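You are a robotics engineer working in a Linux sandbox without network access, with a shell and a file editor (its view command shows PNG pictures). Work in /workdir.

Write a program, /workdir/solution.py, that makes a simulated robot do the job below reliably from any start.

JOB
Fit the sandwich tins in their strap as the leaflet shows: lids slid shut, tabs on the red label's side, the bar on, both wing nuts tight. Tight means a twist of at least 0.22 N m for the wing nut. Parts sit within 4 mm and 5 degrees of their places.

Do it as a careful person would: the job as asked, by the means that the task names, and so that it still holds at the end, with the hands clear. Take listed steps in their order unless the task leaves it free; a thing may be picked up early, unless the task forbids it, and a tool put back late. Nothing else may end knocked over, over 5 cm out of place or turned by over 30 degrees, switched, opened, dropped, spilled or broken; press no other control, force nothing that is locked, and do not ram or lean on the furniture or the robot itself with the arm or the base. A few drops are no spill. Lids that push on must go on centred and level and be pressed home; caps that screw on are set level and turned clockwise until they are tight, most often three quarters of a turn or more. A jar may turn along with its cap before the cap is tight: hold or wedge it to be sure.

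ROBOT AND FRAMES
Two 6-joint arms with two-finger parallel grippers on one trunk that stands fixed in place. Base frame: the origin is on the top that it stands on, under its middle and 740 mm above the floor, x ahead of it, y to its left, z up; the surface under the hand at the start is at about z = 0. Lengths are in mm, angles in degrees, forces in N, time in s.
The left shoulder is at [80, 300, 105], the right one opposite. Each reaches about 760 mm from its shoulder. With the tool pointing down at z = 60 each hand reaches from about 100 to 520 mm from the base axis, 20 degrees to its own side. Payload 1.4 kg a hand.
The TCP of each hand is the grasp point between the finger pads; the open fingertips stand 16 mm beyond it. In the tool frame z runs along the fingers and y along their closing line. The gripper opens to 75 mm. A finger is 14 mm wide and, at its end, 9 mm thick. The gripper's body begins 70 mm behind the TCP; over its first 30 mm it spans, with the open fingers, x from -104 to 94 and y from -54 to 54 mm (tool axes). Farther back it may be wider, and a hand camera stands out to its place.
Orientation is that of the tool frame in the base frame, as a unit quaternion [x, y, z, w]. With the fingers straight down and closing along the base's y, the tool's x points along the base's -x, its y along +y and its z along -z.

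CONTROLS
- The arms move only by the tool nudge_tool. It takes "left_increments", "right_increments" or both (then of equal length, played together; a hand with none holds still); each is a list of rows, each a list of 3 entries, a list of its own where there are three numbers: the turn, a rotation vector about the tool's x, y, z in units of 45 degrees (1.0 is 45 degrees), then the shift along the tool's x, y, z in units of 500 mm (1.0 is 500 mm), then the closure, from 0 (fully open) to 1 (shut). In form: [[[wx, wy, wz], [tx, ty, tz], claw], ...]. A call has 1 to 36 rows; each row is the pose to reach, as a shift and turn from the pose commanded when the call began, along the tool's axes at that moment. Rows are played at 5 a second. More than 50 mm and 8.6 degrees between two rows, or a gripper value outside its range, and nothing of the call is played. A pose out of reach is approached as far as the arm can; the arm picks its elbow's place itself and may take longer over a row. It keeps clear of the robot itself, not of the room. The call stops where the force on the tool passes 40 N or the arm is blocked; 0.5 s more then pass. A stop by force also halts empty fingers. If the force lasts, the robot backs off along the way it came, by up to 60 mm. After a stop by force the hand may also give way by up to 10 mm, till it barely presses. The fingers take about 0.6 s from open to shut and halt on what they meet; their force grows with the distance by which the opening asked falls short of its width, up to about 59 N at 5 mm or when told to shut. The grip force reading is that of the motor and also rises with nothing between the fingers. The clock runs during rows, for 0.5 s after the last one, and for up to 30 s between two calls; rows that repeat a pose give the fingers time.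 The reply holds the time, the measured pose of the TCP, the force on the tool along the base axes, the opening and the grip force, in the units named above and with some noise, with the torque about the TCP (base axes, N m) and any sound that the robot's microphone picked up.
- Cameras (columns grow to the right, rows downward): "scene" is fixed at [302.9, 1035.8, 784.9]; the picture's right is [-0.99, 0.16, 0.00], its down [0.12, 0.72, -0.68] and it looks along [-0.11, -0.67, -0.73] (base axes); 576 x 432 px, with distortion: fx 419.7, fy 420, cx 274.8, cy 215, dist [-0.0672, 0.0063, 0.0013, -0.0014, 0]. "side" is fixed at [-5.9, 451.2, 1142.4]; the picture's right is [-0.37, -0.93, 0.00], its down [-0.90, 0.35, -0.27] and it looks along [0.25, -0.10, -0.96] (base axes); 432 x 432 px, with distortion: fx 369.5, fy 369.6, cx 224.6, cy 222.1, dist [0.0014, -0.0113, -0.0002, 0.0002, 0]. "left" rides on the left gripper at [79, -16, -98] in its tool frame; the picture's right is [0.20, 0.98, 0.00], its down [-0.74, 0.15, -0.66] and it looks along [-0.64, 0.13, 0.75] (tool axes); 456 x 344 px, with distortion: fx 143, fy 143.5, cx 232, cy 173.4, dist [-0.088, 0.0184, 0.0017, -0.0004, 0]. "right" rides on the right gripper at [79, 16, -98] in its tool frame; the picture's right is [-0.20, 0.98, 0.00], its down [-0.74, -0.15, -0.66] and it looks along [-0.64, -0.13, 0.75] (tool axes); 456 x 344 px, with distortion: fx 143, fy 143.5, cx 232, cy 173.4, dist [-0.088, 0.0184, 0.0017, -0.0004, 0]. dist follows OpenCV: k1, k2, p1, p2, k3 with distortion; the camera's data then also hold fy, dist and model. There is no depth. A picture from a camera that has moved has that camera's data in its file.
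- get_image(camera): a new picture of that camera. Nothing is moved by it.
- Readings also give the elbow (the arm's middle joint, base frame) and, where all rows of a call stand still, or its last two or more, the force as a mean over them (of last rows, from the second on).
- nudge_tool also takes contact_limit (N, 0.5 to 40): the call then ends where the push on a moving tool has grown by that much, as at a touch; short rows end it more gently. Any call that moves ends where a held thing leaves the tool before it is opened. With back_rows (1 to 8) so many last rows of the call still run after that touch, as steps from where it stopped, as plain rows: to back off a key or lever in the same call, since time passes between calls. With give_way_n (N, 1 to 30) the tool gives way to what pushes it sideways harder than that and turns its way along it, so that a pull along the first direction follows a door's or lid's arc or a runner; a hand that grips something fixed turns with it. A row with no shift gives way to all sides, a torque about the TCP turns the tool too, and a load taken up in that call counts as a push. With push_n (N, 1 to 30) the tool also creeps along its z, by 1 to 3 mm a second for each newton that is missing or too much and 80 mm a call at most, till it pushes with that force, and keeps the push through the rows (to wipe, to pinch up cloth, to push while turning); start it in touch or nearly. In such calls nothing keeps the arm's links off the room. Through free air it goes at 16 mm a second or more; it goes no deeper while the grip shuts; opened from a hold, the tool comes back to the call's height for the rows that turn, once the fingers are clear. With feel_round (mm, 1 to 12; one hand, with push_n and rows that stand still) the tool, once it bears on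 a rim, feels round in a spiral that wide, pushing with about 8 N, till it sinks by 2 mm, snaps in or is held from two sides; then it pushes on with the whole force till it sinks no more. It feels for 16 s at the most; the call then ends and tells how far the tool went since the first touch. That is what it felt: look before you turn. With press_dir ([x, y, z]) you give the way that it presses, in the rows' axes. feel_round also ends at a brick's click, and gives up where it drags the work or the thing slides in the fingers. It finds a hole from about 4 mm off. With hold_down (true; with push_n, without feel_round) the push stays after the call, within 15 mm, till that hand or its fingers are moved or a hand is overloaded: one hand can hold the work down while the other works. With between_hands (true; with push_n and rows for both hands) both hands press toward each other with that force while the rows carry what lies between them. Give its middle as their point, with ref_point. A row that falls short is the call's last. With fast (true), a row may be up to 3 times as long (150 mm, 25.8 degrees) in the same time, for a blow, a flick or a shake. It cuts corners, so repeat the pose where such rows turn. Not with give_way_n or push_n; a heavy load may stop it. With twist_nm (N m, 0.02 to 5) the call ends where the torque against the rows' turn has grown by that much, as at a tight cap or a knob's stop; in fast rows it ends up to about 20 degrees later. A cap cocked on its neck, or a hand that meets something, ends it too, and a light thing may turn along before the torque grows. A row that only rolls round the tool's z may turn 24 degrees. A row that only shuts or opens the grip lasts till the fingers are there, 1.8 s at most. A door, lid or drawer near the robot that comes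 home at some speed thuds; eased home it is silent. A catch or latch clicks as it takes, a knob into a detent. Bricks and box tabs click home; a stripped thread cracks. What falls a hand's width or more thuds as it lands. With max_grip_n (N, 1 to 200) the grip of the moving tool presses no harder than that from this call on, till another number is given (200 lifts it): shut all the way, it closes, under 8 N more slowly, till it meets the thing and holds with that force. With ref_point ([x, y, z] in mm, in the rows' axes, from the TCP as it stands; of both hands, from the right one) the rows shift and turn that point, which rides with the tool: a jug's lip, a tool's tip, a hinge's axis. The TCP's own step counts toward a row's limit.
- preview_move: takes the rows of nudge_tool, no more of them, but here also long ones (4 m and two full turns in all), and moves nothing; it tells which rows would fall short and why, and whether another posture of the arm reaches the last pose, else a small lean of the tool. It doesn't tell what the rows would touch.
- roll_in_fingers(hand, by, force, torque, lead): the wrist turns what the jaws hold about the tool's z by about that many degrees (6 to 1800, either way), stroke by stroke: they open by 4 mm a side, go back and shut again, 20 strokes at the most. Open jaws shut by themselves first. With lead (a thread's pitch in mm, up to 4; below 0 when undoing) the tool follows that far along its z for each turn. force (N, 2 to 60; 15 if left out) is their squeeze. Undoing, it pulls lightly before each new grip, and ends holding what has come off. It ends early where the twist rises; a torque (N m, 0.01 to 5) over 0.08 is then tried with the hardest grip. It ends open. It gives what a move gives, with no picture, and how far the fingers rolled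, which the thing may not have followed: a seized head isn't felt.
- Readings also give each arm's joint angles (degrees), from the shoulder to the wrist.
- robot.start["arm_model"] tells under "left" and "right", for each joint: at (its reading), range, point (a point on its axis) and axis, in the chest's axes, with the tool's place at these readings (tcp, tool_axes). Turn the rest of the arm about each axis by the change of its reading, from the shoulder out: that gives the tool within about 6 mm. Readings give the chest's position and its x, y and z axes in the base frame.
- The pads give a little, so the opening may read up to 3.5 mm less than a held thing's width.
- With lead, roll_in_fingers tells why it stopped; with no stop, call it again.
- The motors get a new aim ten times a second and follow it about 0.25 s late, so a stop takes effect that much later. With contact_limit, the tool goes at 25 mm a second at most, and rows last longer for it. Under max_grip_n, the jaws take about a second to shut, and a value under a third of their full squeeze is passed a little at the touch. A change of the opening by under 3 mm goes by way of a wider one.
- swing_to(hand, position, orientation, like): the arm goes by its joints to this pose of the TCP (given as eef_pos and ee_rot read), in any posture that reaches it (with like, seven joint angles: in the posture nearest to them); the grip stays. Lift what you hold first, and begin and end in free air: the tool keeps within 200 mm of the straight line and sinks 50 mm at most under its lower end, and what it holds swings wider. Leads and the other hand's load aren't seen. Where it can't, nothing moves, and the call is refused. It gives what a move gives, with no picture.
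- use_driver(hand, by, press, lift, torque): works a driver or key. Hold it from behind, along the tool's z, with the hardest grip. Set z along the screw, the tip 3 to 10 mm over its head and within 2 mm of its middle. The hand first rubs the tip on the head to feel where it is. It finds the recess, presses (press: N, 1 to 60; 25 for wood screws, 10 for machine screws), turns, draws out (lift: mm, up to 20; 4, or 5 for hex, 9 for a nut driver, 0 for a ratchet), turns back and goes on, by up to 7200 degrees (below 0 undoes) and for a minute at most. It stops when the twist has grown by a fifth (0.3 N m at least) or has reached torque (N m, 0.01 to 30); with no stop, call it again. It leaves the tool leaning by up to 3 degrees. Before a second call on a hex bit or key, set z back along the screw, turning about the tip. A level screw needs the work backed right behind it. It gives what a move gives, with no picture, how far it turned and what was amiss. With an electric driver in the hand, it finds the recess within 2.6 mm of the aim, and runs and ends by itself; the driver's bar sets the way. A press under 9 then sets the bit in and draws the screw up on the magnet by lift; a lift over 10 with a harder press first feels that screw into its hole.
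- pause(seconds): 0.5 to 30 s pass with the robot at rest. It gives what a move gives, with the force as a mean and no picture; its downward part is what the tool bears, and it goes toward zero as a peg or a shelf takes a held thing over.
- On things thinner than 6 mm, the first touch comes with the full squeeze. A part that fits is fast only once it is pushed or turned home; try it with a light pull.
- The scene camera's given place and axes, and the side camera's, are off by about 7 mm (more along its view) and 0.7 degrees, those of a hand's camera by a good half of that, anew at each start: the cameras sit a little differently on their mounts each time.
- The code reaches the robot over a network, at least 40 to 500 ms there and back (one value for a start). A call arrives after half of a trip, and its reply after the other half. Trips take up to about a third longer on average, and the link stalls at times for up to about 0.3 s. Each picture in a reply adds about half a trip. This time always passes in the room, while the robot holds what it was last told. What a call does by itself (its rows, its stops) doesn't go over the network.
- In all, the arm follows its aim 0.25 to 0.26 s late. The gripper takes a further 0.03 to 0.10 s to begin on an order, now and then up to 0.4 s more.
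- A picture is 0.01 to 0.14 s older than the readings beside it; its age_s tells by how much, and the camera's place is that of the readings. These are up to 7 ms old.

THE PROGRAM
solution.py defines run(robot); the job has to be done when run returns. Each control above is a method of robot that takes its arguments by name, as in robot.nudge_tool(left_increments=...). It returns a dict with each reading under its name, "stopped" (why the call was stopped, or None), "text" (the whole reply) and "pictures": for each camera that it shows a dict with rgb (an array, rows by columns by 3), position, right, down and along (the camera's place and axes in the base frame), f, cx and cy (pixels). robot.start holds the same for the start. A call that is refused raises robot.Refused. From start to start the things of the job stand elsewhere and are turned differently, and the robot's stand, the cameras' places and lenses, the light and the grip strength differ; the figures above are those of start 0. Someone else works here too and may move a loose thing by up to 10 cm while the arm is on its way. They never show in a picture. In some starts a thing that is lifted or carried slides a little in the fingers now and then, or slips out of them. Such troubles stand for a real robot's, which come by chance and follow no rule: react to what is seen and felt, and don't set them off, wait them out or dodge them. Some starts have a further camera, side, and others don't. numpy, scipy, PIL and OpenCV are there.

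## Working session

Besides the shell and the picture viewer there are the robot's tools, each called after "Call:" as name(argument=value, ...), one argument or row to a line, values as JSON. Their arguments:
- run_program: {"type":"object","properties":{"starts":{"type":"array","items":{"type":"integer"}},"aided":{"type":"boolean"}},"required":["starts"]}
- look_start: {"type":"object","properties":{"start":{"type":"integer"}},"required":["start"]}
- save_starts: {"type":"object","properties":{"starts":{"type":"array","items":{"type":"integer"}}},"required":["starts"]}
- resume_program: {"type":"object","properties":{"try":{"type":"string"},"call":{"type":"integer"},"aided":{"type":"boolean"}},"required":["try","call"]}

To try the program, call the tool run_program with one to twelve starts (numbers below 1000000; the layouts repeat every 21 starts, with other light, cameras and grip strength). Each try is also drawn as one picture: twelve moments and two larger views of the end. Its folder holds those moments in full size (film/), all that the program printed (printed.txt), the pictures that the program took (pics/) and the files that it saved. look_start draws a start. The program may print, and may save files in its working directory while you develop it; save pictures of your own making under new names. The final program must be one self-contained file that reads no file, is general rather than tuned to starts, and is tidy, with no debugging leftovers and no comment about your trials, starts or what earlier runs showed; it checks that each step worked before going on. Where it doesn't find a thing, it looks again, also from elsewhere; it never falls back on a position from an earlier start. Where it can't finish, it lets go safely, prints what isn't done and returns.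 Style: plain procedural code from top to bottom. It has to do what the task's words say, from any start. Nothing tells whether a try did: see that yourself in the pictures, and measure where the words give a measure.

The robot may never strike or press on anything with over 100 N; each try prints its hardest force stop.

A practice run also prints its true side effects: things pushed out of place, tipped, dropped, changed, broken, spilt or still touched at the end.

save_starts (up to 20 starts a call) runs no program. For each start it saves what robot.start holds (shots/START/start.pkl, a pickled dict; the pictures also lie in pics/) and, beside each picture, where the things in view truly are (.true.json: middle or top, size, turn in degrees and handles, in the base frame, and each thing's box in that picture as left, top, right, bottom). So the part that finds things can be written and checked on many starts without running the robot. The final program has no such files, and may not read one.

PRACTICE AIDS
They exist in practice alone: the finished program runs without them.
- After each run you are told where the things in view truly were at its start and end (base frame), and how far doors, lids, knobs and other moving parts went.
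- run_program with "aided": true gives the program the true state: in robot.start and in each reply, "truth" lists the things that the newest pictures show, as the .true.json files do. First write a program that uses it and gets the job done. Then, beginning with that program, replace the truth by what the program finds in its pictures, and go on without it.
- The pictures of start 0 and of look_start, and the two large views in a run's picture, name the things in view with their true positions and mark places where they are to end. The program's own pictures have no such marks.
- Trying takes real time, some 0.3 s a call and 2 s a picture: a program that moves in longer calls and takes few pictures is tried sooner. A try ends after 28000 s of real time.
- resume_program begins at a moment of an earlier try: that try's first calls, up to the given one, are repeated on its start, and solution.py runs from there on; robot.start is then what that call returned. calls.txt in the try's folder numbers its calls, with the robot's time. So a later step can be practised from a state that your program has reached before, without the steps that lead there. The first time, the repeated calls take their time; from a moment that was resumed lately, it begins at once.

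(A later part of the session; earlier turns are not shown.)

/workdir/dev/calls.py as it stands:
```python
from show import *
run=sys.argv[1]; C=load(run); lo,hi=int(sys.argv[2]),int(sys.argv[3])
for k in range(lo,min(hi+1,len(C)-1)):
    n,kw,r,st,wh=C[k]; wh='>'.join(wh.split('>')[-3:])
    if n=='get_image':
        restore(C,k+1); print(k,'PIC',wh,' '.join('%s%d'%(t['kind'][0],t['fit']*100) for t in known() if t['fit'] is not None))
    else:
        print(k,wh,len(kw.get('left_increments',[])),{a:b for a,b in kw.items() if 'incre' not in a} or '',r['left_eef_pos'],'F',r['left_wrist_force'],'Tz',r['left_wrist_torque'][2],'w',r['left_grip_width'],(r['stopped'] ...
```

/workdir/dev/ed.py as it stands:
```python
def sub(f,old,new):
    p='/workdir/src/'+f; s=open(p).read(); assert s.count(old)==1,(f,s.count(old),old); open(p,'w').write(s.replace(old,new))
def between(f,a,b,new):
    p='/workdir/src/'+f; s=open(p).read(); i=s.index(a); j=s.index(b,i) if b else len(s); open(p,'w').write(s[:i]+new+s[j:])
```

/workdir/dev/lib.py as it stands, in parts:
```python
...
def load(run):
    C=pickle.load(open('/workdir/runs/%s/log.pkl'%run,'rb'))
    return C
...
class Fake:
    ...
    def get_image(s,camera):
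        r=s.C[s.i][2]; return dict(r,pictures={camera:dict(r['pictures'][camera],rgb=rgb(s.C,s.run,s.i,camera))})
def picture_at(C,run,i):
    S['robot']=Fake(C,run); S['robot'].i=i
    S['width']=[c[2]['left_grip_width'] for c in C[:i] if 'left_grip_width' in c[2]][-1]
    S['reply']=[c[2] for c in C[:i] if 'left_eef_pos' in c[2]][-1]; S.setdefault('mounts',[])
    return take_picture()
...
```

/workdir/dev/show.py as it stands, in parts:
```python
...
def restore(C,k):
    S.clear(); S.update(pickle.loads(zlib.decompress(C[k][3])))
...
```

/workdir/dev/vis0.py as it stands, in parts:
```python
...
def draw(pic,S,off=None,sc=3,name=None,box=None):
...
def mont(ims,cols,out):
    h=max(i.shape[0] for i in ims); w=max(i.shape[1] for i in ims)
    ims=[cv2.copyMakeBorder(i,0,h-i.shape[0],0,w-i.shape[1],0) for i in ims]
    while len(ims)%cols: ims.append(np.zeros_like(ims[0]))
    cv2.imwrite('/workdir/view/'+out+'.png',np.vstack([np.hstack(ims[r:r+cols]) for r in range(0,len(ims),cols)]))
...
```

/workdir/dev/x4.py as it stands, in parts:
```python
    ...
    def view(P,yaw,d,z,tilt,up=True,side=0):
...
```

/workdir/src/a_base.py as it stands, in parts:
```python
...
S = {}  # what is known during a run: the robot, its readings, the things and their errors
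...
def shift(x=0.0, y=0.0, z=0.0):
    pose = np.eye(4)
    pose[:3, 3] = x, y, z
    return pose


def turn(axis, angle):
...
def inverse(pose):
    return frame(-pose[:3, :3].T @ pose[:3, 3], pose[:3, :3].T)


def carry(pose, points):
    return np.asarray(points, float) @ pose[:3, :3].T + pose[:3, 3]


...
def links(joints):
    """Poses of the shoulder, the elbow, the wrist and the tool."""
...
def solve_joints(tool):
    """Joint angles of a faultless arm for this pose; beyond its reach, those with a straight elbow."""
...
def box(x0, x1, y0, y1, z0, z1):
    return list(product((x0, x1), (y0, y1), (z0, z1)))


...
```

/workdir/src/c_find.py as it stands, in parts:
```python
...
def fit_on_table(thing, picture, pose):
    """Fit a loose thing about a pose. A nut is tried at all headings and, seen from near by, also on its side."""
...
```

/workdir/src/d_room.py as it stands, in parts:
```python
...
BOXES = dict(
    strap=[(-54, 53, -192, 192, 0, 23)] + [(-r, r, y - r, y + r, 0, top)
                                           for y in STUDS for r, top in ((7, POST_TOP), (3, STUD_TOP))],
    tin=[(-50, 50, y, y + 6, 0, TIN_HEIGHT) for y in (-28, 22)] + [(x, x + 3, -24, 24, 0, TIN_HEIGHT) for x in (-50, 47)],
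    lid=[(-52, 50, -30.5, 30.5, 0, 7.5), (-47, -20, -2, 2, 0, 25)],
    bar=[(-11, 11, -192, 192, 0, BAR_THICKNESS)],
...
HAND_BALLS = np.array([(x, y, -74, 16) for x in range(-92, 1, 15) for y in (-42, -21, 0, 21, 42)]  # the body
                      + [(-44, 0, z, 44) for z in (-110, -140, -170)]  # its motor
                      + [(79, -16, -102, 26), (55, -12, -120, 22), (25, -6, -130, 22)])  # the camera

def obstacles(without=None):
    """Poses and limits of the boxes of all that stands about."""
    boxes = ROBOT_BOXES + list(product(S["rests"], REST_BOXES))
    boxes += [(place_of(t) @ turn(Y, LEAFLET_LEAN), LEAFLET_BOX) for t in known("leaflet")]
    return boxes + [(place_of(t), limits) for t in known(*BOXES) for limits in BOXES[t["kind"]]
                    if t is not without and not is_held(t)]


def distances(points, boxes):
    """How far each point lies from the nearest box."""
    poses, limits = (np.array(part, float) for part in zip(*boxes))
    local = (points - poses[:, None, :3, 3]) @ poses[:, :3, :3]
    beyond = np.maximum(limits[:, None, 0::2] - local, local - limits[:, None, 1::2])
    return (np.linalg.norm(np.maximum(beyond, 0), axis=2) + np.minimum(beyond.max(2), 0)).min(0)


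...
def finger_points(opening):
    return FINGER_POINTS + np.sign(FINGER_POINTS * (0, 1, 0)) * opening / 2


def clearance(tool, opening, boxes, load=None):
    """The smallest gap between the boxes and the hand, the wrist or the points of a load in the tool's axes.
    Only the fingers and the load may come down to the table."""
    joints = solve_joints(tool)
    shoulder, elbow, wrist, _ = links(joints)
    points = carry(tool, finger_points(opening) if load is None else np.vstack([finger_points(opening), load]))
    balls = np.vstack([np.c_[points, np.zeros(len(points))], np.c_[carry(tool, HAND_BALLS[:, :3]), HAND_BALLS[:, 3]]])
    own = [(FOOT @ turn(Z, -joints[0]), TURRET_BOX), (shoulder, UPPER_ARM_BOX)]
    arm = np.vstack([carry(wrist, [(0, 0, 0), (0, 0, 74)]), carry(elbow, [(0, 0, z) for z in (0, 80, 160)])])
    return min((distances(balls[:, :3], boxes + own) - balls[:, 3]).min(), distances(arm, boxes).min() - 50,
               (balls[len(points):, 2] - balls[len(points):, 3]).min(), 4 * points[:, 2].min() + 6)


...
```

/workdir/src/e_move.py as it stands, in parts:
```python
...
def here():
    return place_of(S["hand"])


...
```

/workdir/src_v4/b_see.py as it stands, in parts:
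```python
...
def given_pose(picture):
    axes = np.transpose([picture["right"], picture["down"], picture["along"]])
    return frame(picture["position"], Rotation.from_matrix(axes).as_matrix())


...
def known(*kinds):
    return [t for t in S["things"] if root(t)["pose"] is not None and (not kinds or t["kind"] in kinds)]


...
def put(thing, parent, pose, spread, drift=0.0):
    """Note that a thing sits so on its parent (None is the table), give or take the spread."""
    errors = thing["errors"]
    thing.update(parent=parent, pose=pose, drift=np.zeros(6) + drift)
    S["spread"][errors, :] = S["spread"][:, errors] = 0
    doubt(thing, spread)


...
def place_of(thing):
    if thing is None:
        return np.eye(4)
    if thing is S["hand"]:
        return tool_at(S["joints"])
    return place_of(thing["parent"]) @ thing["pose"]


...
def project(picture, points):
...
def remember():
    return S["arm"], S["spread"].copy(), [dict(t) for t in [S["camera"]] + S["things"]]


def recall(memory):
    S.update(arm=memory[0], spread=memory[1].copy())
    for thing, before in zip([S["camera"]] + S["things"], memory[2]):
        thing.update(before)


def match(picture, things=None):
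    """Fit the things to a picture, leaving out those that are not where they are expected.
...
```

```bash
cd /workdir/dev; grep -h "leant" ../runs/0*/log.txt | cut -c1-220 | head; grep -l leant ../runs/0*/log.txt; python calls.py 035_start5 50 66 | cut -c1-150; cat show.py nutshow.py; python - <<'E'
from show import *
C=load('035_start5'); print(C[62][2]['text'][:1500])
E
```

```text
#58   ! grasp>ease the left forearm leant on something, up to 17 N
#60   ! grasp>ease the left forearm leant on something, up to 23 N
#62   ! grasp>ease the left forearm leant on something, up to 31 N stopped in row 1 (left hand): the arm was blocked (forearm on something outside); the commanded pose is now the measured one
#64   ! close_on>set_opening the left forearm leant on something, up to 18 N
#65   ! pick>move the left forearm leant on something, up to 17 N
#71   ! pictures_from>travel left hand out of reach, approached as far as the arm can: row 20 (row 20: the arm would meet the robot's body; short by 4.0 mm and 1.0 degrees) the left forearm leant on something, up to 21 N
#73   ! look_around>pictures_from left hand out of reach, approached as far as the arm can: row 2 (row 2: the arm would meet the robot's body; short by 23.0 mm and 7.0 degrees) the left forearm leant on something, up to 
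../runs/035_start5/log.txt
50 pick>grasp>set_opening 4  [214.7, 144.3, 171.7] F [0.8, -1.2, 0.1] Tz 0.0 w 47.7 
51 pick>grasp>travel 17  [125.4, 399.3, 60.5] F [-0.5, 0.7, 0.4] Tz 0.0 w 47.7 
52 PIC grasp>locate>look s77 t83 t79 b84 n63
53 pick>grasp>move 1  [122.2, 398.4, 55.9] F [0.9, -0.5, 0.3] Tz 0.01 w 47.7 
54 pick>grasp>ease 3 {'contact_limit': 6.0} [122.0, 399.4, 45.4] F [-0.5, 0.8, 0.3] Tz 0.02 w 47.7 
55 PIC pick>grasp>look s78 t82 t81 b86 n68
56 pick>grasp>ease 3 {'contact_limit': 6.0} [120.3, 400.0, 35.5] F [-0.5, -0.9, -0.3] Tz 0.01 w 47.7 
57 PIC pick>grasp>look s80 t82 t80 n63
58 pick>grasp>ease 2 {'contact_limit': 6.0} [121.5, 399.7, 31.4] F [-3.2, 0.0, 2.7] Tz 0.0 w 47.7 
59 PIC pick>grasp>look s80 t82 t81 n71
60 pick>grasp>ease 1 {'contact_limit': 6.0} [121.6, 399.6, 30.9] F [-2.4, 0.6, 4.2] Tz 0.03 w 47.7 
61 PIC pick>grasp>look s80 t82 t79 n70
62 pick>grasp>ease 1 {'contact_limit': 6.0} [123.0, 400.0, 30.1] F [-0.7, 0.3, 1.9] Tz -0.02 w 47.7 stopped in row 1 (left hand): the arm was blocked 
63 PIC pick>grasp>look s80 t82 t80 n67
64 grasp>close_on>set_opening 4 {'max_grip_n': 65} [122.5, 399.9, 32.4] F [-1.0, -0.8, 3.2] Tz -0.01 w 33.6 
65 fetch>pick>move 2  [122.7, 399.9, 49.9] F [-0.7, 0.5, -1.4] Tz 0.0 w 33.6 
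66 PIC pick>see_held>look s77 t81 t82 b84 n61
from lib import *
import zlib
def restore(C,k):
    S.clear(); S.update(pickle.loads(zlib.decompress(C[k][3])))
def shot(C,run,k,sc=1,over=True,crop=None):
    while C[k][0]!="get_image": k-=1
    restore(C,k); p=picture_at(C,run,k); restore(C,k+1)
    fit=' '.join('%s%d'%(t['kind'][0],t['fit']*100) for t in known() if t['fit'] and (is_held(t) or t['fit']<.6))
    return draw(p,None if over else [],sc,'%d %s %s'%(k,C[k][4].split('>')[-2:][0],fit),crop)
if __name__=='__main__':
    run=sys.argv[1]; C=load(run); sc=int(sys.argv[2][0]); over='n' not in sys.argv[2]
    ks=[]
    for a in sys.argv[3:]:
        if '-' in a: lo,hi=map(int,a.split('-')); ks+=[k for k in range(lo,min(hi+1,len(C))) if C[k][0]=='get_image']
        else: ks.append(int(a))
    mont([shot(C,run,k,sc,over) for k in ks],min(len(ks),{1:3,2:2}.get(sc,1)))
from show import *
ims=[]
for a in sys.argv[1:]:
    run,ks=a.split(':'); C=load(run)
    for k in map(int,ks.split(',')):
        restore(C,k); p=picture_at(C,run,k); restore(C,k+1); S['joints']=p['joints']
        view=inverse(place_of(S['camera']))
        n=min([t for t in known('nut') if not t['done']],key=lambda t:np.linalg.norm(place_of(t)[:3,3]-here()[:3,3]))
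        u=project(p,carry(view@place_of(n),(0,0,8))).astype(int); crop=(max(u[0]-36,0),max(u[1]-28,0),u[0]+36,u[1]+28)
        ims.append(draw(p,[],4,'%d %.2f'%(k,n['fit'] or 0),crop))
mont(ims,5)
clock: 144.2
left_eef_pos: [123.0, 400.0, 30.1]
left_ee_rot: [-0.079, 0.956, -0.039, -0.278]
left_wrist_force: [-0.7, 0.3, 1.9]
left_wrist_torque: [0.01, 0.01, -0.02]
left_grip_width: 47.7
left_grasp_force: 0.1
left_joint angles: [-33.9, 9.7, 0.0, 132.0, 69.1, 101.2, -21.3]
left_elbow: [115.2, 336.6, 366.6]
right_eef_pos: [281.1, -360.9, 190.0]
right_ee_rot: [0.13, 0.988, -0.011, 0.085]
right_wrist_force: [0.5, 0.1, 0.6]
right_wrist_torque: [-0.01, 0.04, 0.0]
right_grip_width: 75.0
right_grasp_force: 0.0
right_joint angles: [-15.4, -6.9, 0.0, 95.1, 81.9, 89.9, -0.3]
right_elbow: [49.1, -297.5, 365.6]
left joints allow a turn about the tool's z of: [30.0, -60.0]
the left forearm leant on something, up to 31 N
chest position: [0.0, 0.0, 105.1]
chest axes: [[1.0, 0.0, 0.0001], [0.0, 1.0, 0.0002], [-0.0001, -0.0002, 1.0]]
stops so far: 1
stopped in row 1 (left hand): the arm was blocked (forearm on something outside); the commanded pose is now the measured one
```

```bash
cd /workdir; grep -n "" runs/035_start5/calls.txt | sed -n '60,85p' | cut -c1-110; cat > solution.py <<'E'
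import cv2
def run(robot):
    for cam in ("scene","side","right"):
        try: cv2.imwrite("p_%s.png"%cam, robot.get_image(camera=cam)["pictures"][cam]["rgb"][...,::-1])
        except Exception as e: print(e)
E
```

```text
60:60 119.2 s preview_move
61:61 119.4 s preview_move
62:62 119.5 s preview_move
63:63 119.6 s preview_move
64:64 119.7 s preview_move
65:65 119.9 s preview_move
66:66 120.0 s preview_move
67:67 120.1 s preview_move
68:68 120.3 s preview_move
69:69 120.4 s preview_move
70:70 120.5 s preview_move
71:71 120.6 s preview_move
72:72 120.8 s preview_move
73:73 120.9 s preview_move
74:74 121.0 s preview_move
75:75 121.2 s preview_move
76:76 121.3 s preview_move
77:77 121.4 s preview_move
78:78 121.5 s preview_move
79:79 121.7 s preview_move
80:80 121.8 s preview_move
81:81 121.9 s preview_move
82:82 122.0 s preview_move
83:83 122.2 s preview_move
84:84 122.3 s preview_move
85:85 122.4 s preview_move
```

```bash
cd /workdir; grep -v preview runs/035_start5/calls.txt | sed -n '60,66p' | cut -c1-110
```

```text
104 142.7 s nudge_tool
105 142.8 s get_image
106 144.2 s nudge_tool
107 144.3 s get_image
108 146.2 s nudge_tool
109 147.2 s nudge_tool
110 147.3 s get_image
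```

Call:
resume_program(
  try="035_start5",
  call=106,
)

```text
start 5: the program ran to its end; ended at 144 s after 3 calls; force stops 0; side effects: strap is still touched; picture: runs/036_start5/film.png
truly, at the start (base frame, mm): tin strap middle [306.0, 274.0, 39.0], turned -87.0 degrees; sandwich tin middle [222.0, 545.0, 24.0], turned -92.0 degrees; sliding lid middle [267.0, 2.0, 13.0], turned -102.0 degrees; sandwich tin middle [146.0, 650.0, 24.0], turned -78.0 degrees; sliding lid middle [268.0, -146.0, 13.0], turned -59.0 degrees; sandwich tin middle [384.0, 530.0, 24.0], turned -92.0 degrees; sliding lid middle [413.0, 10.0, 13.0], turned -91.0 degrees; sandwich tin middle [458.0, 665.0, 24.0], turned -85.0 degrees; sliding lid middle [464.0, -119.0, 13.0], turned -99.0 degrees; locking bar middle [432.0, 292.0, 18.0], turned -87.0 degrees; wing nut middle [112.0, 401.0, 11.0], turned -79.0 degrees; wing nut middle [183.0, 148.0, 11.0], turned -43.0 degrees; bar rest middle [432.0, 292.0, 7.0], turned -87.0 degrees; tin strap leaflet middle [601.0, 288.0, 133.0], turned -83.0 degrees
truly, at the end (base frame, mm): tin strap middle [306.0, 274.0, 39.0], turned -87.0 degrees; sandwich tin middle [222.0, 545.0, 24.0], turned -92.0 degrees; sliding lid middle [267.0, 2.0, 13.0], turned -102.0 degrees; sandwich tin middle [146.0, 650.0, 24.0], turned -78.0 degrees; sliding lid middle [268.0, -146.0, 13.0], turned -59.0 degrees; sandwich tin middle [384.0, 530.0, 24.0], turned -92.0 degrees; sliding lid middle [413.0, 10.0, 13.0], turned -91.0 degrees; sandwich tin middle [458.0, 665.0, 24.0], turned -85.0 degrees; sliding lid middle [464.0, -119.0, 13.0], turned -99.0 degrees; locking bar middle [432.0, 292.0, 18.0], turned -87.0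 degrees; wing nut middle [112.0, 401.0, 11.0], turned -79.0 degrees; wing nut middle [202.0, 117.0, 7.0], turned -114.0 degrees; bar rest middle [432.0, 292.0, 7.0], turned -87.0 degrees
```

```bash
cd /workdir; ls runs/036_start5 runs/036_start5/pics | head -30; python -c "
import cv2,glob,numpy as np
ims=[cv2.imread(f) for f in sorted(glob.glob('runs/036_start5/p_s*.png'))]
ims=[cv2.resize(i,None,fx=2,fy=2,interpolation=cv2.INTER_CUBIC) for i in ims]
cv2.imwrite('view/a.png',np.hstack(ims))"
```

```text
runs/036_start5:
calls.txt
film
film.png
p_right.png
p_scene.png
p_side.png
pics
printed.txt
solution.py

runs/036_start5/pics:
121_scene.json
121_scene.png
122_side.json
122_side.png
123_right.json
123_right.png
```

View /workdir/view/a.png

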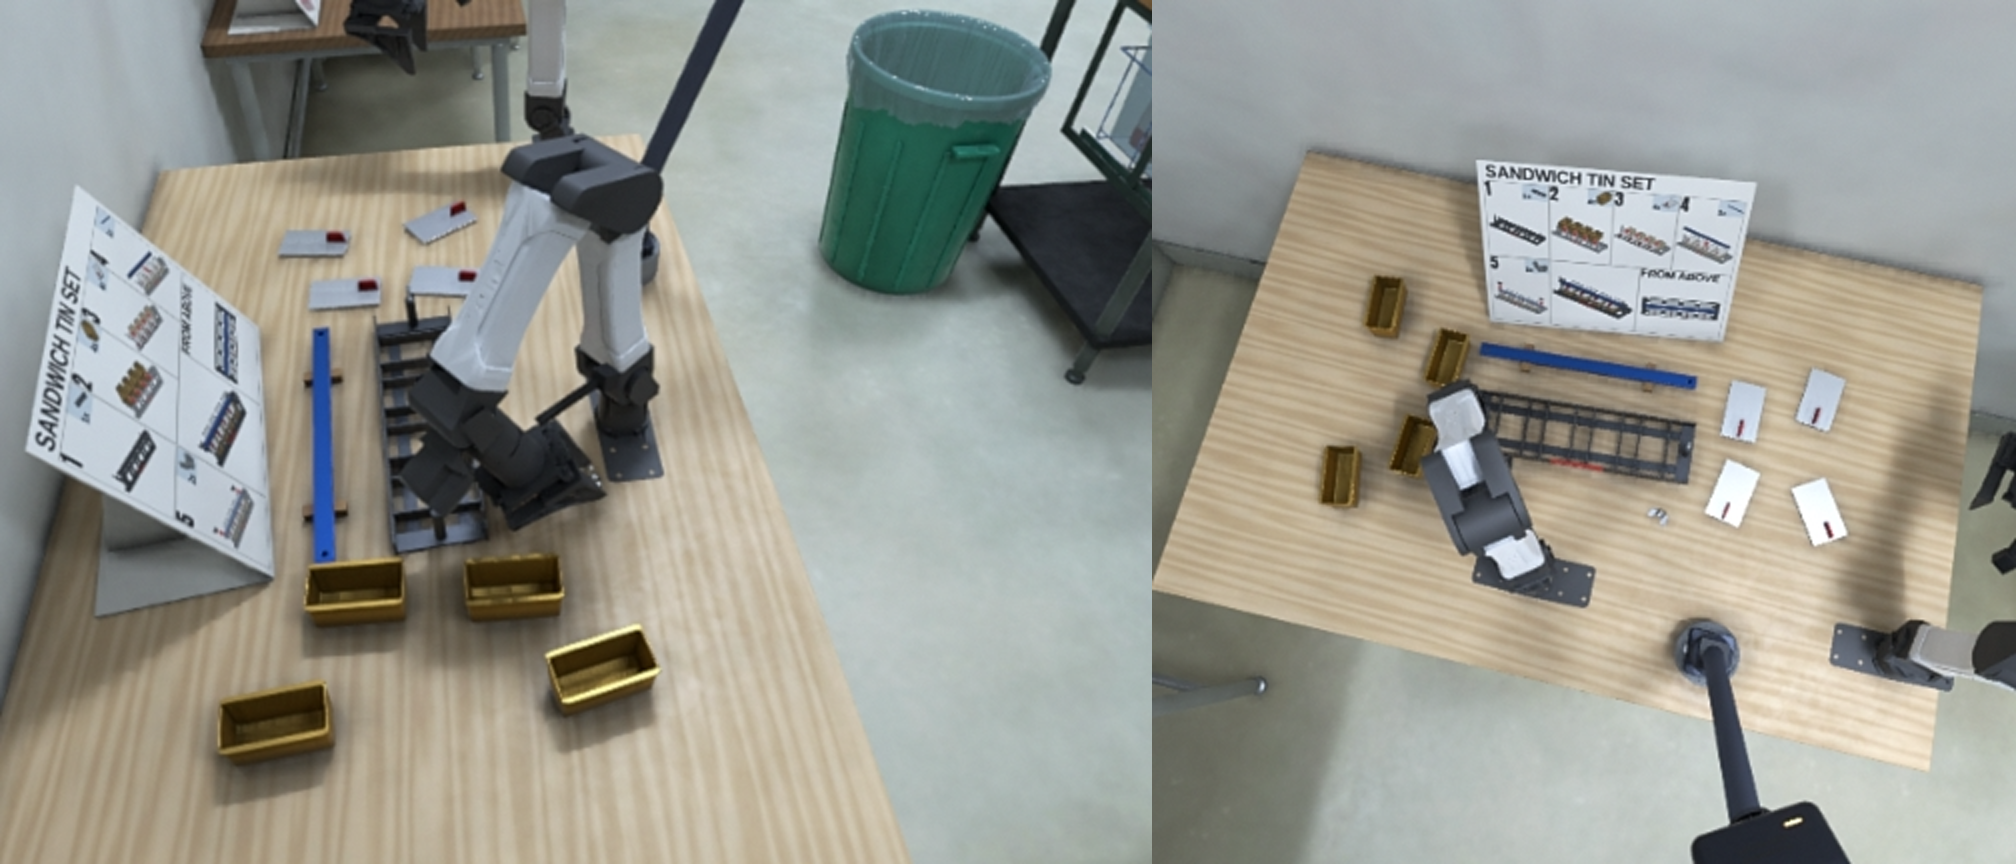

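```bash
cd /workdir/dev; cat > t38.py <<'E'
from show import *
C=load('035_start5')
for k in (56,58,62,71,73):
    restore(C,k+1); tool=here(); j=solve_joints(tool); sh,el,wr,_=links(j)
    st=place_of(S['strap']); sb=[(st,l) for l in BOXES['strap']]
    print(k,j, 'wrist',wr[:3,3],carry(wr,(0,0,74)),'tool',tool[:3,3])
    for nm,B in (('strap',sb),('all',obstacles())):
        print('  ',nm,'fingers',distances(carry(tool,finger_points(47)),B).min().round(),'balls',(distances(carry(tool,HAND_BALLS[:,:3]),B)-HAND_BALLS[:,3]).min().round(),'wrist',distances(carry(wr,[(0,0,0),(0,0,74)]),B).round(),distances(carry(el,[(0,0,z) for z in (0,80,160)]),B).round())
    top=carry(st,(0,180,77)); print('   stud top in wrist axes',carry(inverse(wr),top),'tool axes',carry(inverse(tool),top))
E
python t38.py; python -c "
import cv2
i=cv2.imread('/workdir/runs/036_start5/p_scene.png')[130:300,170:350]
i=(255*(i/255.)**.55).astype('uint8')
cv2.imwrite('/workdir/view/a.png',cv2.resize(i,None,fx=6,fy=6,interpolation=cv2.INTER_CUBIC))"
```

```text
56 [-34.75   8.29 131.58  68.09 101.18 -20.22] wrist [275.14 449.25 217.57] [246.63 429.47 152.21] tool [128.06 404.62  30.08]
   strap fingers 38.0 balls 10.0 wrist [143.  97.] [368. 292. 219.]
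   all fingers 6.0 balls 10.0 wrist [143.  97.] [307. 292. 219.]
   stud top in wrist axes [-90.8  -13.54 110.94] tool axes [-136.27   12.2  -132.69]
58 [-34.36   9.08 131.91  67.12 101.15 -20.23] wrist [276.69 448.16 213.07] [247.9  428.48 147.8 ] tool [128.94 404.19  25.94]
   strap fingers 35.0 balls 5.0 wrist [139.  93.] [366. 289. 215.]
   all fingers 6.0 balls 5.0 wrist [139.  93.] [309. 289. 215.]
   stud top in wrist axes [-88.55 -11.62 106.96] tool axes [-133.23   13.93 -136.21]
62 [-34.     8.49 132.04  66.59 101.21 -20.02] wrist [276.41 445.95 215.09] [248.45 427.09 149.23] tool [131.05 404.75  25.49]
   strap fingers 34.0 balls 6.0 wrist [141.  94.] [368. 292. 218.]
   all fingers 5.0 balls 6.0 wrist [141.  94.] [307. 292. 218.]
   stud top in wrist axes [-89.24  -9.71 109.45] tool axes [-133.46   15.13 -133.42]
71 [113.2  -12.64 100.13  81.03  91.53   1.08] wrist [-20.52 112.15 433.28] [-26.32  98.61 360.76] tool [-19.04 106.39 189.07]
   strap fingers 298.0 balls 329.0 wrist [495. 450.] [384. 422. 459.]
   all fingers -3.0 balls -29.0 wrist [77. 64.] [302. 229. 159.]
   stud top in wrist axes [505.39 166.17 260.92] tool axes [458.27 170.57  25.  ]
73 [107.62 -10.92  99.83  78.93  90.76   0.75] wrist [ -4.71  96.2  428.86] [ -9.43  81.34 356.52] tool [ -5.46  88.46 184.7 ]
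   strap fingers 284.0 balls 315.0 wrist [480. 434.] [391. 422. 453.]
   all fingers -16.0 balls -40.0 wrist [61. 46.] [296. 220. 146.]
   stud top in wrist axes [499.83 188.64 252.25] tool axes [453.36 192.77  14.43]
```

View /workdir/view/a.png

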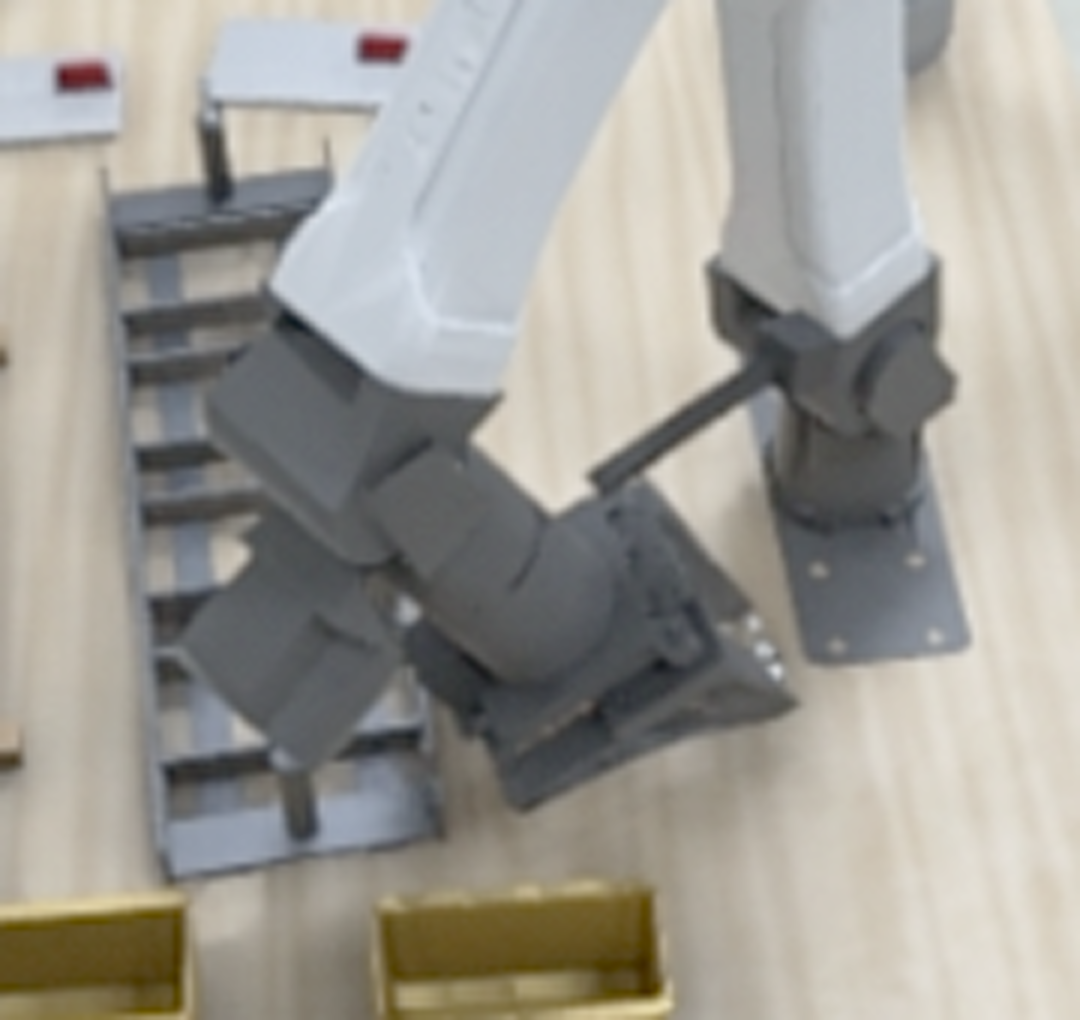

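```bash
cd /workdir/dev; cat > t39.py <<'E'
from show import *
C=load('035_start5'); restore(C,63); tool=here(); j=solve_joints(tool); sh,el,wr,_=links(j)
ims=[]
for nm,f,crop,sc in (('scene','121',(170,130,350,300),5),('side','122',(100,150,230,320),5)):
    d=json.load(open('/workdir/runs/036_start5/pics/%s_%s.json'%(f,nm))); im=cv2.imread('/workdir/runs/036_start5/pics/%s_%s.png'%(f,nm))
    im=(255*(im/255.)**.55).astype('uint8'); im=cv2.resize(im,None,fx=sc,fy=sc,interpolation=cv2.INTER_CUBIC); view=inverse(given_pose(d))
    def bx(T,l,c):
        P=(project(d,carry(view@T,box(*l)))+.5)*sc
        for a in range(8):
            for b in (1,2,4):
                if not a&b: cv2.line(im,tuple(np.int32(P[a])),tuple(np.int32(P[a|b])),c,1,cv2.LINE_AA)
    bx(wr,(-100,-40,-30,30,44,104),(0,0,255)); bx(wr,(-30,30,-35,35,-30,30),(255,0,255)); bx(tool,(-104,6,-54,54,-100,-70),(0,255,0))
    for l in BOXES['strap']: bx(place_of(S['strap']),l,(255,255,0))
    ims.append(im[crop[1]*sc:crop[3]*sc,crop[0]*sc:crop[2]*sc])
mont(ims,2)
E
python t39.py
```

```text
(no output)
```

View /workdir/view/a.png

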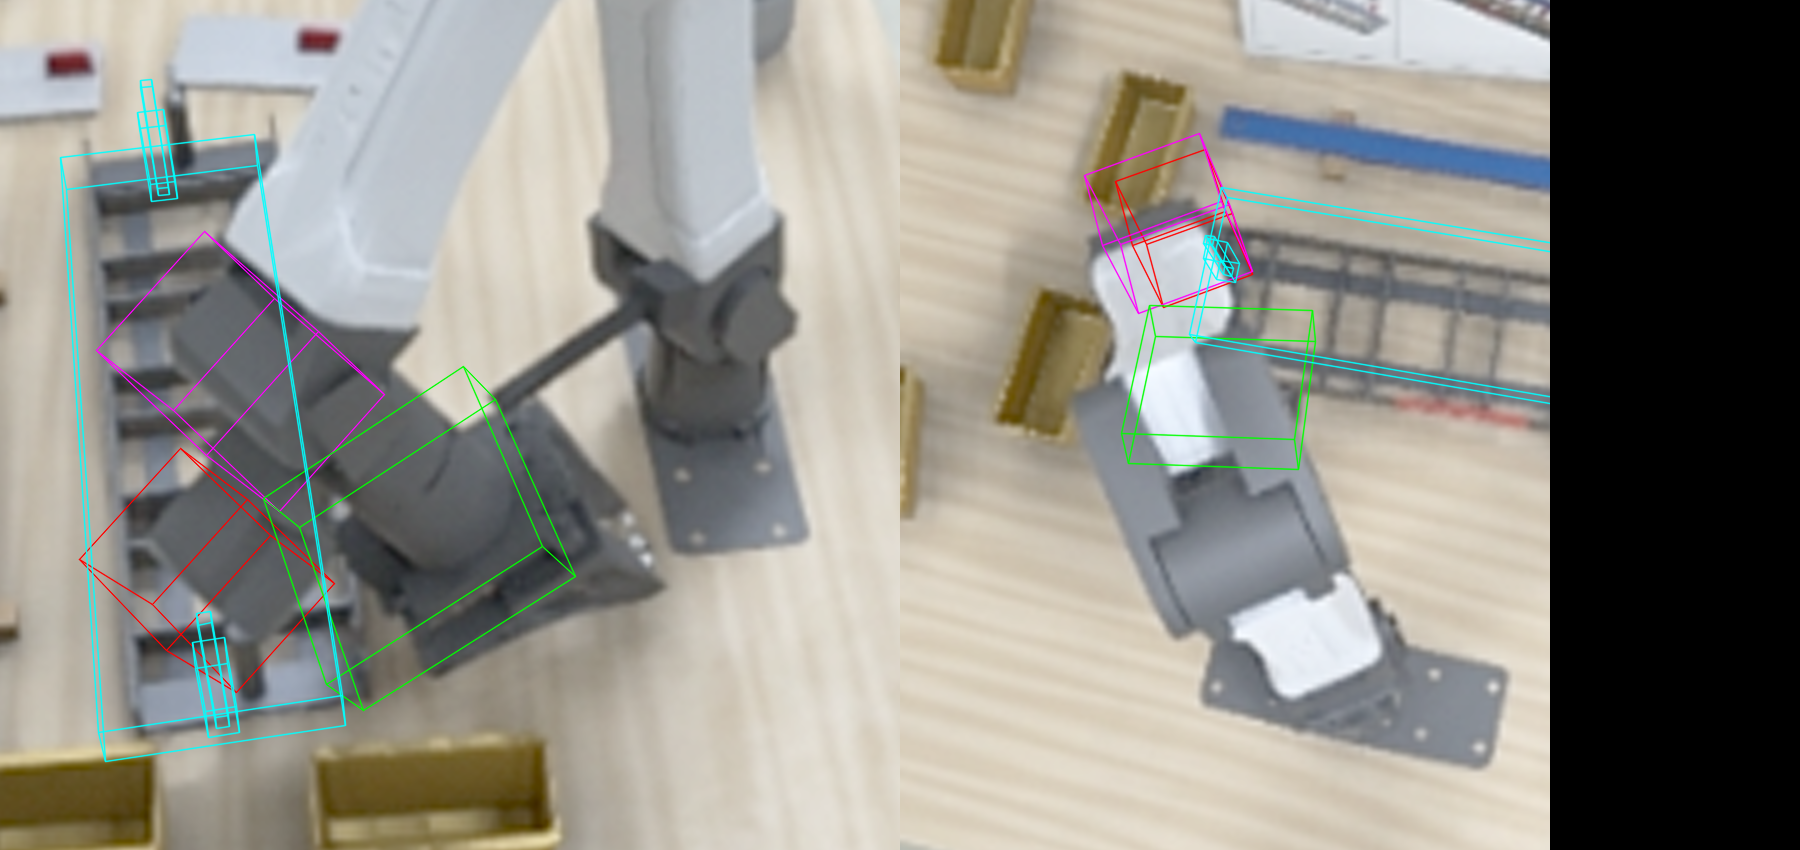

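```bash
cd /workdir/dev; cat > e2.py <<'E'
from ed import *
sub('d_room.py','''

def obstacles(''','''WRIST_BALLS = np.array(list(product((-82, -60, -38), (-17, 0, 17), (56, 76, 96), [15])))  # a motor that stands out


def obstacles(''')
sub('d_room.py','''    balls = np.vstack([np.c_[points, np.zeros(len(points))], np.c_[carry(tool, HAND_BALLS[:, :3]), HAND_BALLS[:, 3]]])
''','''    balls = np.vstack([np.c_[points, np.zeros(len(points))]]
                      + [np.c_[carry(pose, b[:, :3]), b[:, 3]] for pose, b in ((tool, HAND_BALLS), (wrist, WRIST_BALLS))])
''')
E
python e2.py; sed -n '/^HAND_BALLS/,/^def obstacles/p' ../src/d_room.py; python t38.py >/dev/null; export OMP_NUM_THREADS=1; cat > t36.py <<'E'
from show import *
cols=[]
for a in sys.argv[1:]:
    run,ks=a.split(':'); C=load(run)
    for k in map(int,ks.split(',')):
        restore(C,k); p=picture_at(C,run,k); restore(C,k+1); S['joints']=p['joints']
        view=inverse(place_of(S['camera']))
        n=min([t for t in known('nut') if not t['done']],key=lambda t:np.linalg.norm(place_of(t)[:3,3]-here()[:3,3]))
        u=project(p,carry(view@place_of(n),(0,0,8))).astype(int); crop=(max(u[0]-26,0),max(u[1]-24,0),u[0]+26,u[1]+24)
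        T=place_of(n); a1=draw(p,[],5,'%d'%k,crop); a2=draw(p,[n],5,'%.2f %s %.0f'%(n['fit'] or 0,'U' if T[2,2]>.5 else 'L%.0f'%np.degrees(np.arctan2(T[1,2],T[0,2])),np.degrees(np.arcsin(T[2,1]))),crop)
        cols.append([a1,a2])
ims=[]
for r in range(0,len(cols),6):
    row=cols[r:r+6]+[[0*cols[0][0]]*2]*(6-len(cols[r:r+6])); ims+=[c[i] for i in range(2) for c in row]
mont(ims,6)
E
python t36.py 035_start2:83,86,89,92,104,107 035_start8:64,68,71,75,92,115
```

```text
HAND_BALLS = np.array([(x, y, -74, 16) for x in range(-92, 1, 15) for y in (-42, -21, 0, 21, 42)]  # the body
                      + [(-44, 0, z, 44) for z in (-110, -140, -170)]  # its motor
                      + [(79, -16, -102, 26), (55, -12, -120, 22), (25, -6, -130, 22)])  # the camera
WRIST_BALLS = np.array(list(product((-82, -60, -38), (-17, 0, 17), (56, 76, 96), [15])))  # a motor that stands out


def obstacles(without=None):
```

View /workdir/view/a.png

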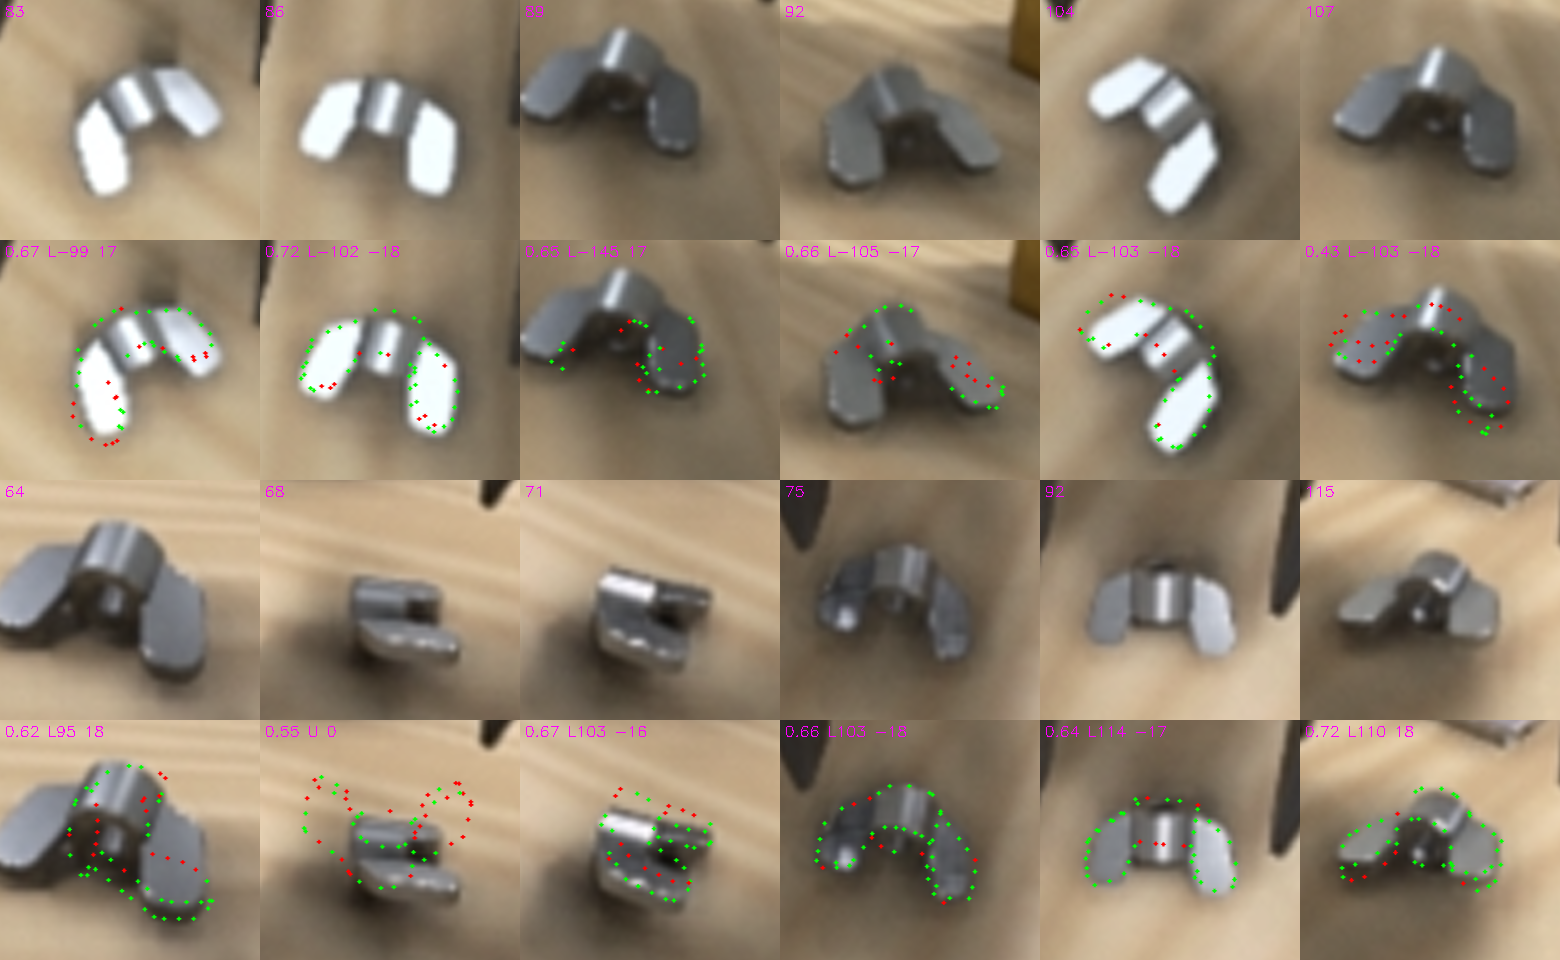

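```bash
cd /workdir/dev; export OMP_NUM_THREADS=1; cat > t40.py <<'E'
from show import *
ims=[]
for run,ks,k0 in (('035_start2',(83,86,89,92,95,104,107),86),('035_start8',(64,68,71,75),75),('024_start132',(495,498,501,504,507),None),('024_start129',(384,387,390,393,396),None)):
    C=load(run); P=[]
    for k in ks: restore(C,k); P.append(picture_at(C,run,k))
    restore(C,(k0 or ks[0])+1); S['joints']=P[ks.index(k0 or ks[0])]['joints']
    n=min([t for t in known('nut') if not t['done']],key=lambda t:np.linalg.norm(place_of(t)[:3,3]-here()[:3,3]))
    if not k0: fit_on_table(n,P[0],place_of(n))
    T=place_of(n); mid=shift(*carry(T,(0,0,10))[:2])@turn(Z,np.degrees(np.arctan2(T[1,2],T[0,2]))); m0=remember(); R=[]
    for pitch,roll,h in ((93,18,7),(93,-18,7),(93,0,7),(116,0,6),(105,0,6.5)):
        recall(m0); put(n,None,mid@shift(z=h)@turn(Y,pitch)@turn(Z,roll)@shift(z=-10),(1.5,3,3,6,6,6),0)
        for r in range(2):
            sh=[]
            for p in P: match(p); sh.append(n['fit'] or 0)
        T=n['pose']; R.append((np.mean(sh),remember()))
        print(run,pitch,roll,'-> %.2f pitch %.0f roll %.0f z %.1f'%(np.mean(sh),np.degrees(np.arccos(T[2,2])),np.degrees(np.arcsin(T[2,1])),carry(T,(0,0,10))[2]),np.round(sh,2))
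    recall(max(R,key=lambda r:r[0])[1])
    for p in P[:4]:
        match(p); u=project(p,carry(inverse(place_of(S['camera']))@place_of(n),(0,0,10))).astype(int)
        ims.append(draw(p,[n],5,'%.2f'%(n['fit'] or 0),(max(u[0]-26,0),max(u[1]-24,0),u[0]+26,u[1]+24)))
mont(ims,4)
E
python t40.py
```

```text
035_start2 93 18 -> 0.61 pitch 103 roll 11 z 7.5 [0.61 0.71 0.59 0.44 0.59 0.73 0.63]
035_start2 93 -18 -> 0.55 pitch 96 roll -12 z 6.5 [0.65 0.72 0.44 0.43 0.49 0.63 0.5 ]
035_start2 93 0 -> 0.68 pitch 109 roll -1 z 6.3 [0.7  0.71 0.69 0.64 0.66 0.72 0.65]
035_start2 116 0 -> 0.73 pitch 121 roll 0 z 6.4 [0.77 0.72 0.73 0.65 0.75 0.75 0.74]
035_start2 105 0 -> 0.73 pitch 117 roll 1 z 6.2 [0.78 0.77 0.74 0.64 0.69 0.75 0.75]
035_start8 93 18 -> 0.41 pitch 91 roll 13 z 6.6 [0.   0.4  0.62 0.62]
035_start8 93 -18 -> 0.55 pitch 93 roll -26 z 7.7 [0.   0.78 0.75 0.65]
035_start8 93 0 -> 0.49 pitch 85 roll -8 z 8.6 [0.   0.7  0.7  0.55]
035_start8 116 0 -> 0.40 pitch 111 roll -6 z 7.5 [0.   0.53 0.48 0.57]
035_start8 105 0 -> 0.46 pitch 99 roll -12 z 7.8 [0.   0.58 0.59 0.66]
024_start132 93 18 -> 0.72 pitch 94 roll 18 z 7.0 [0.76 0.74 0.65 0.67 0.78]
024_start132 93 -18 -> 0.58 pitch 99 roll -15 z 5.6 [0.65 0.58 0.49 0.53 0.66]
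024_start132 93 0 -> 0.70 pitch 95 roll 10 z 6.8 [0.72 0.74 0.66 0.67 0.72]
024_start132 116 0 -> 0.68 pitch 106 roll 7 z 7.1 [0.71 0.65 0.59 0.74 0.7 ]
024_start132 105 0 -> 0.70 pitch 100 roll 10 z 7.3 [0.74 0.72 0.62 0.67 0.75]
024_start129 93 18 -> 0.73 pitch 93 roll 19 z 7.5 [0.76 0.72 0.69 0.72 0.75]
024_start129 93 -18 -> 0.61 pitch 94 roll -6 z 6.5 [0.69 0.62 0.5  0.6  0.63]
024_start129 93 0 -> 0.71 pitch 92 roll 10 z 7.3 [0.76 0.71 0.61 0.72 0.74]
024_start129 116 0 -> 0.65 pitch 114 roll -0 z 6.2 [0.76 0.6  0.5  0.6  0.77]
024_start129 105 0 -> 0.65 pitch 108 roll 1 z 6.0 [0.75 0.59 0.53 0.62 0.75]
```

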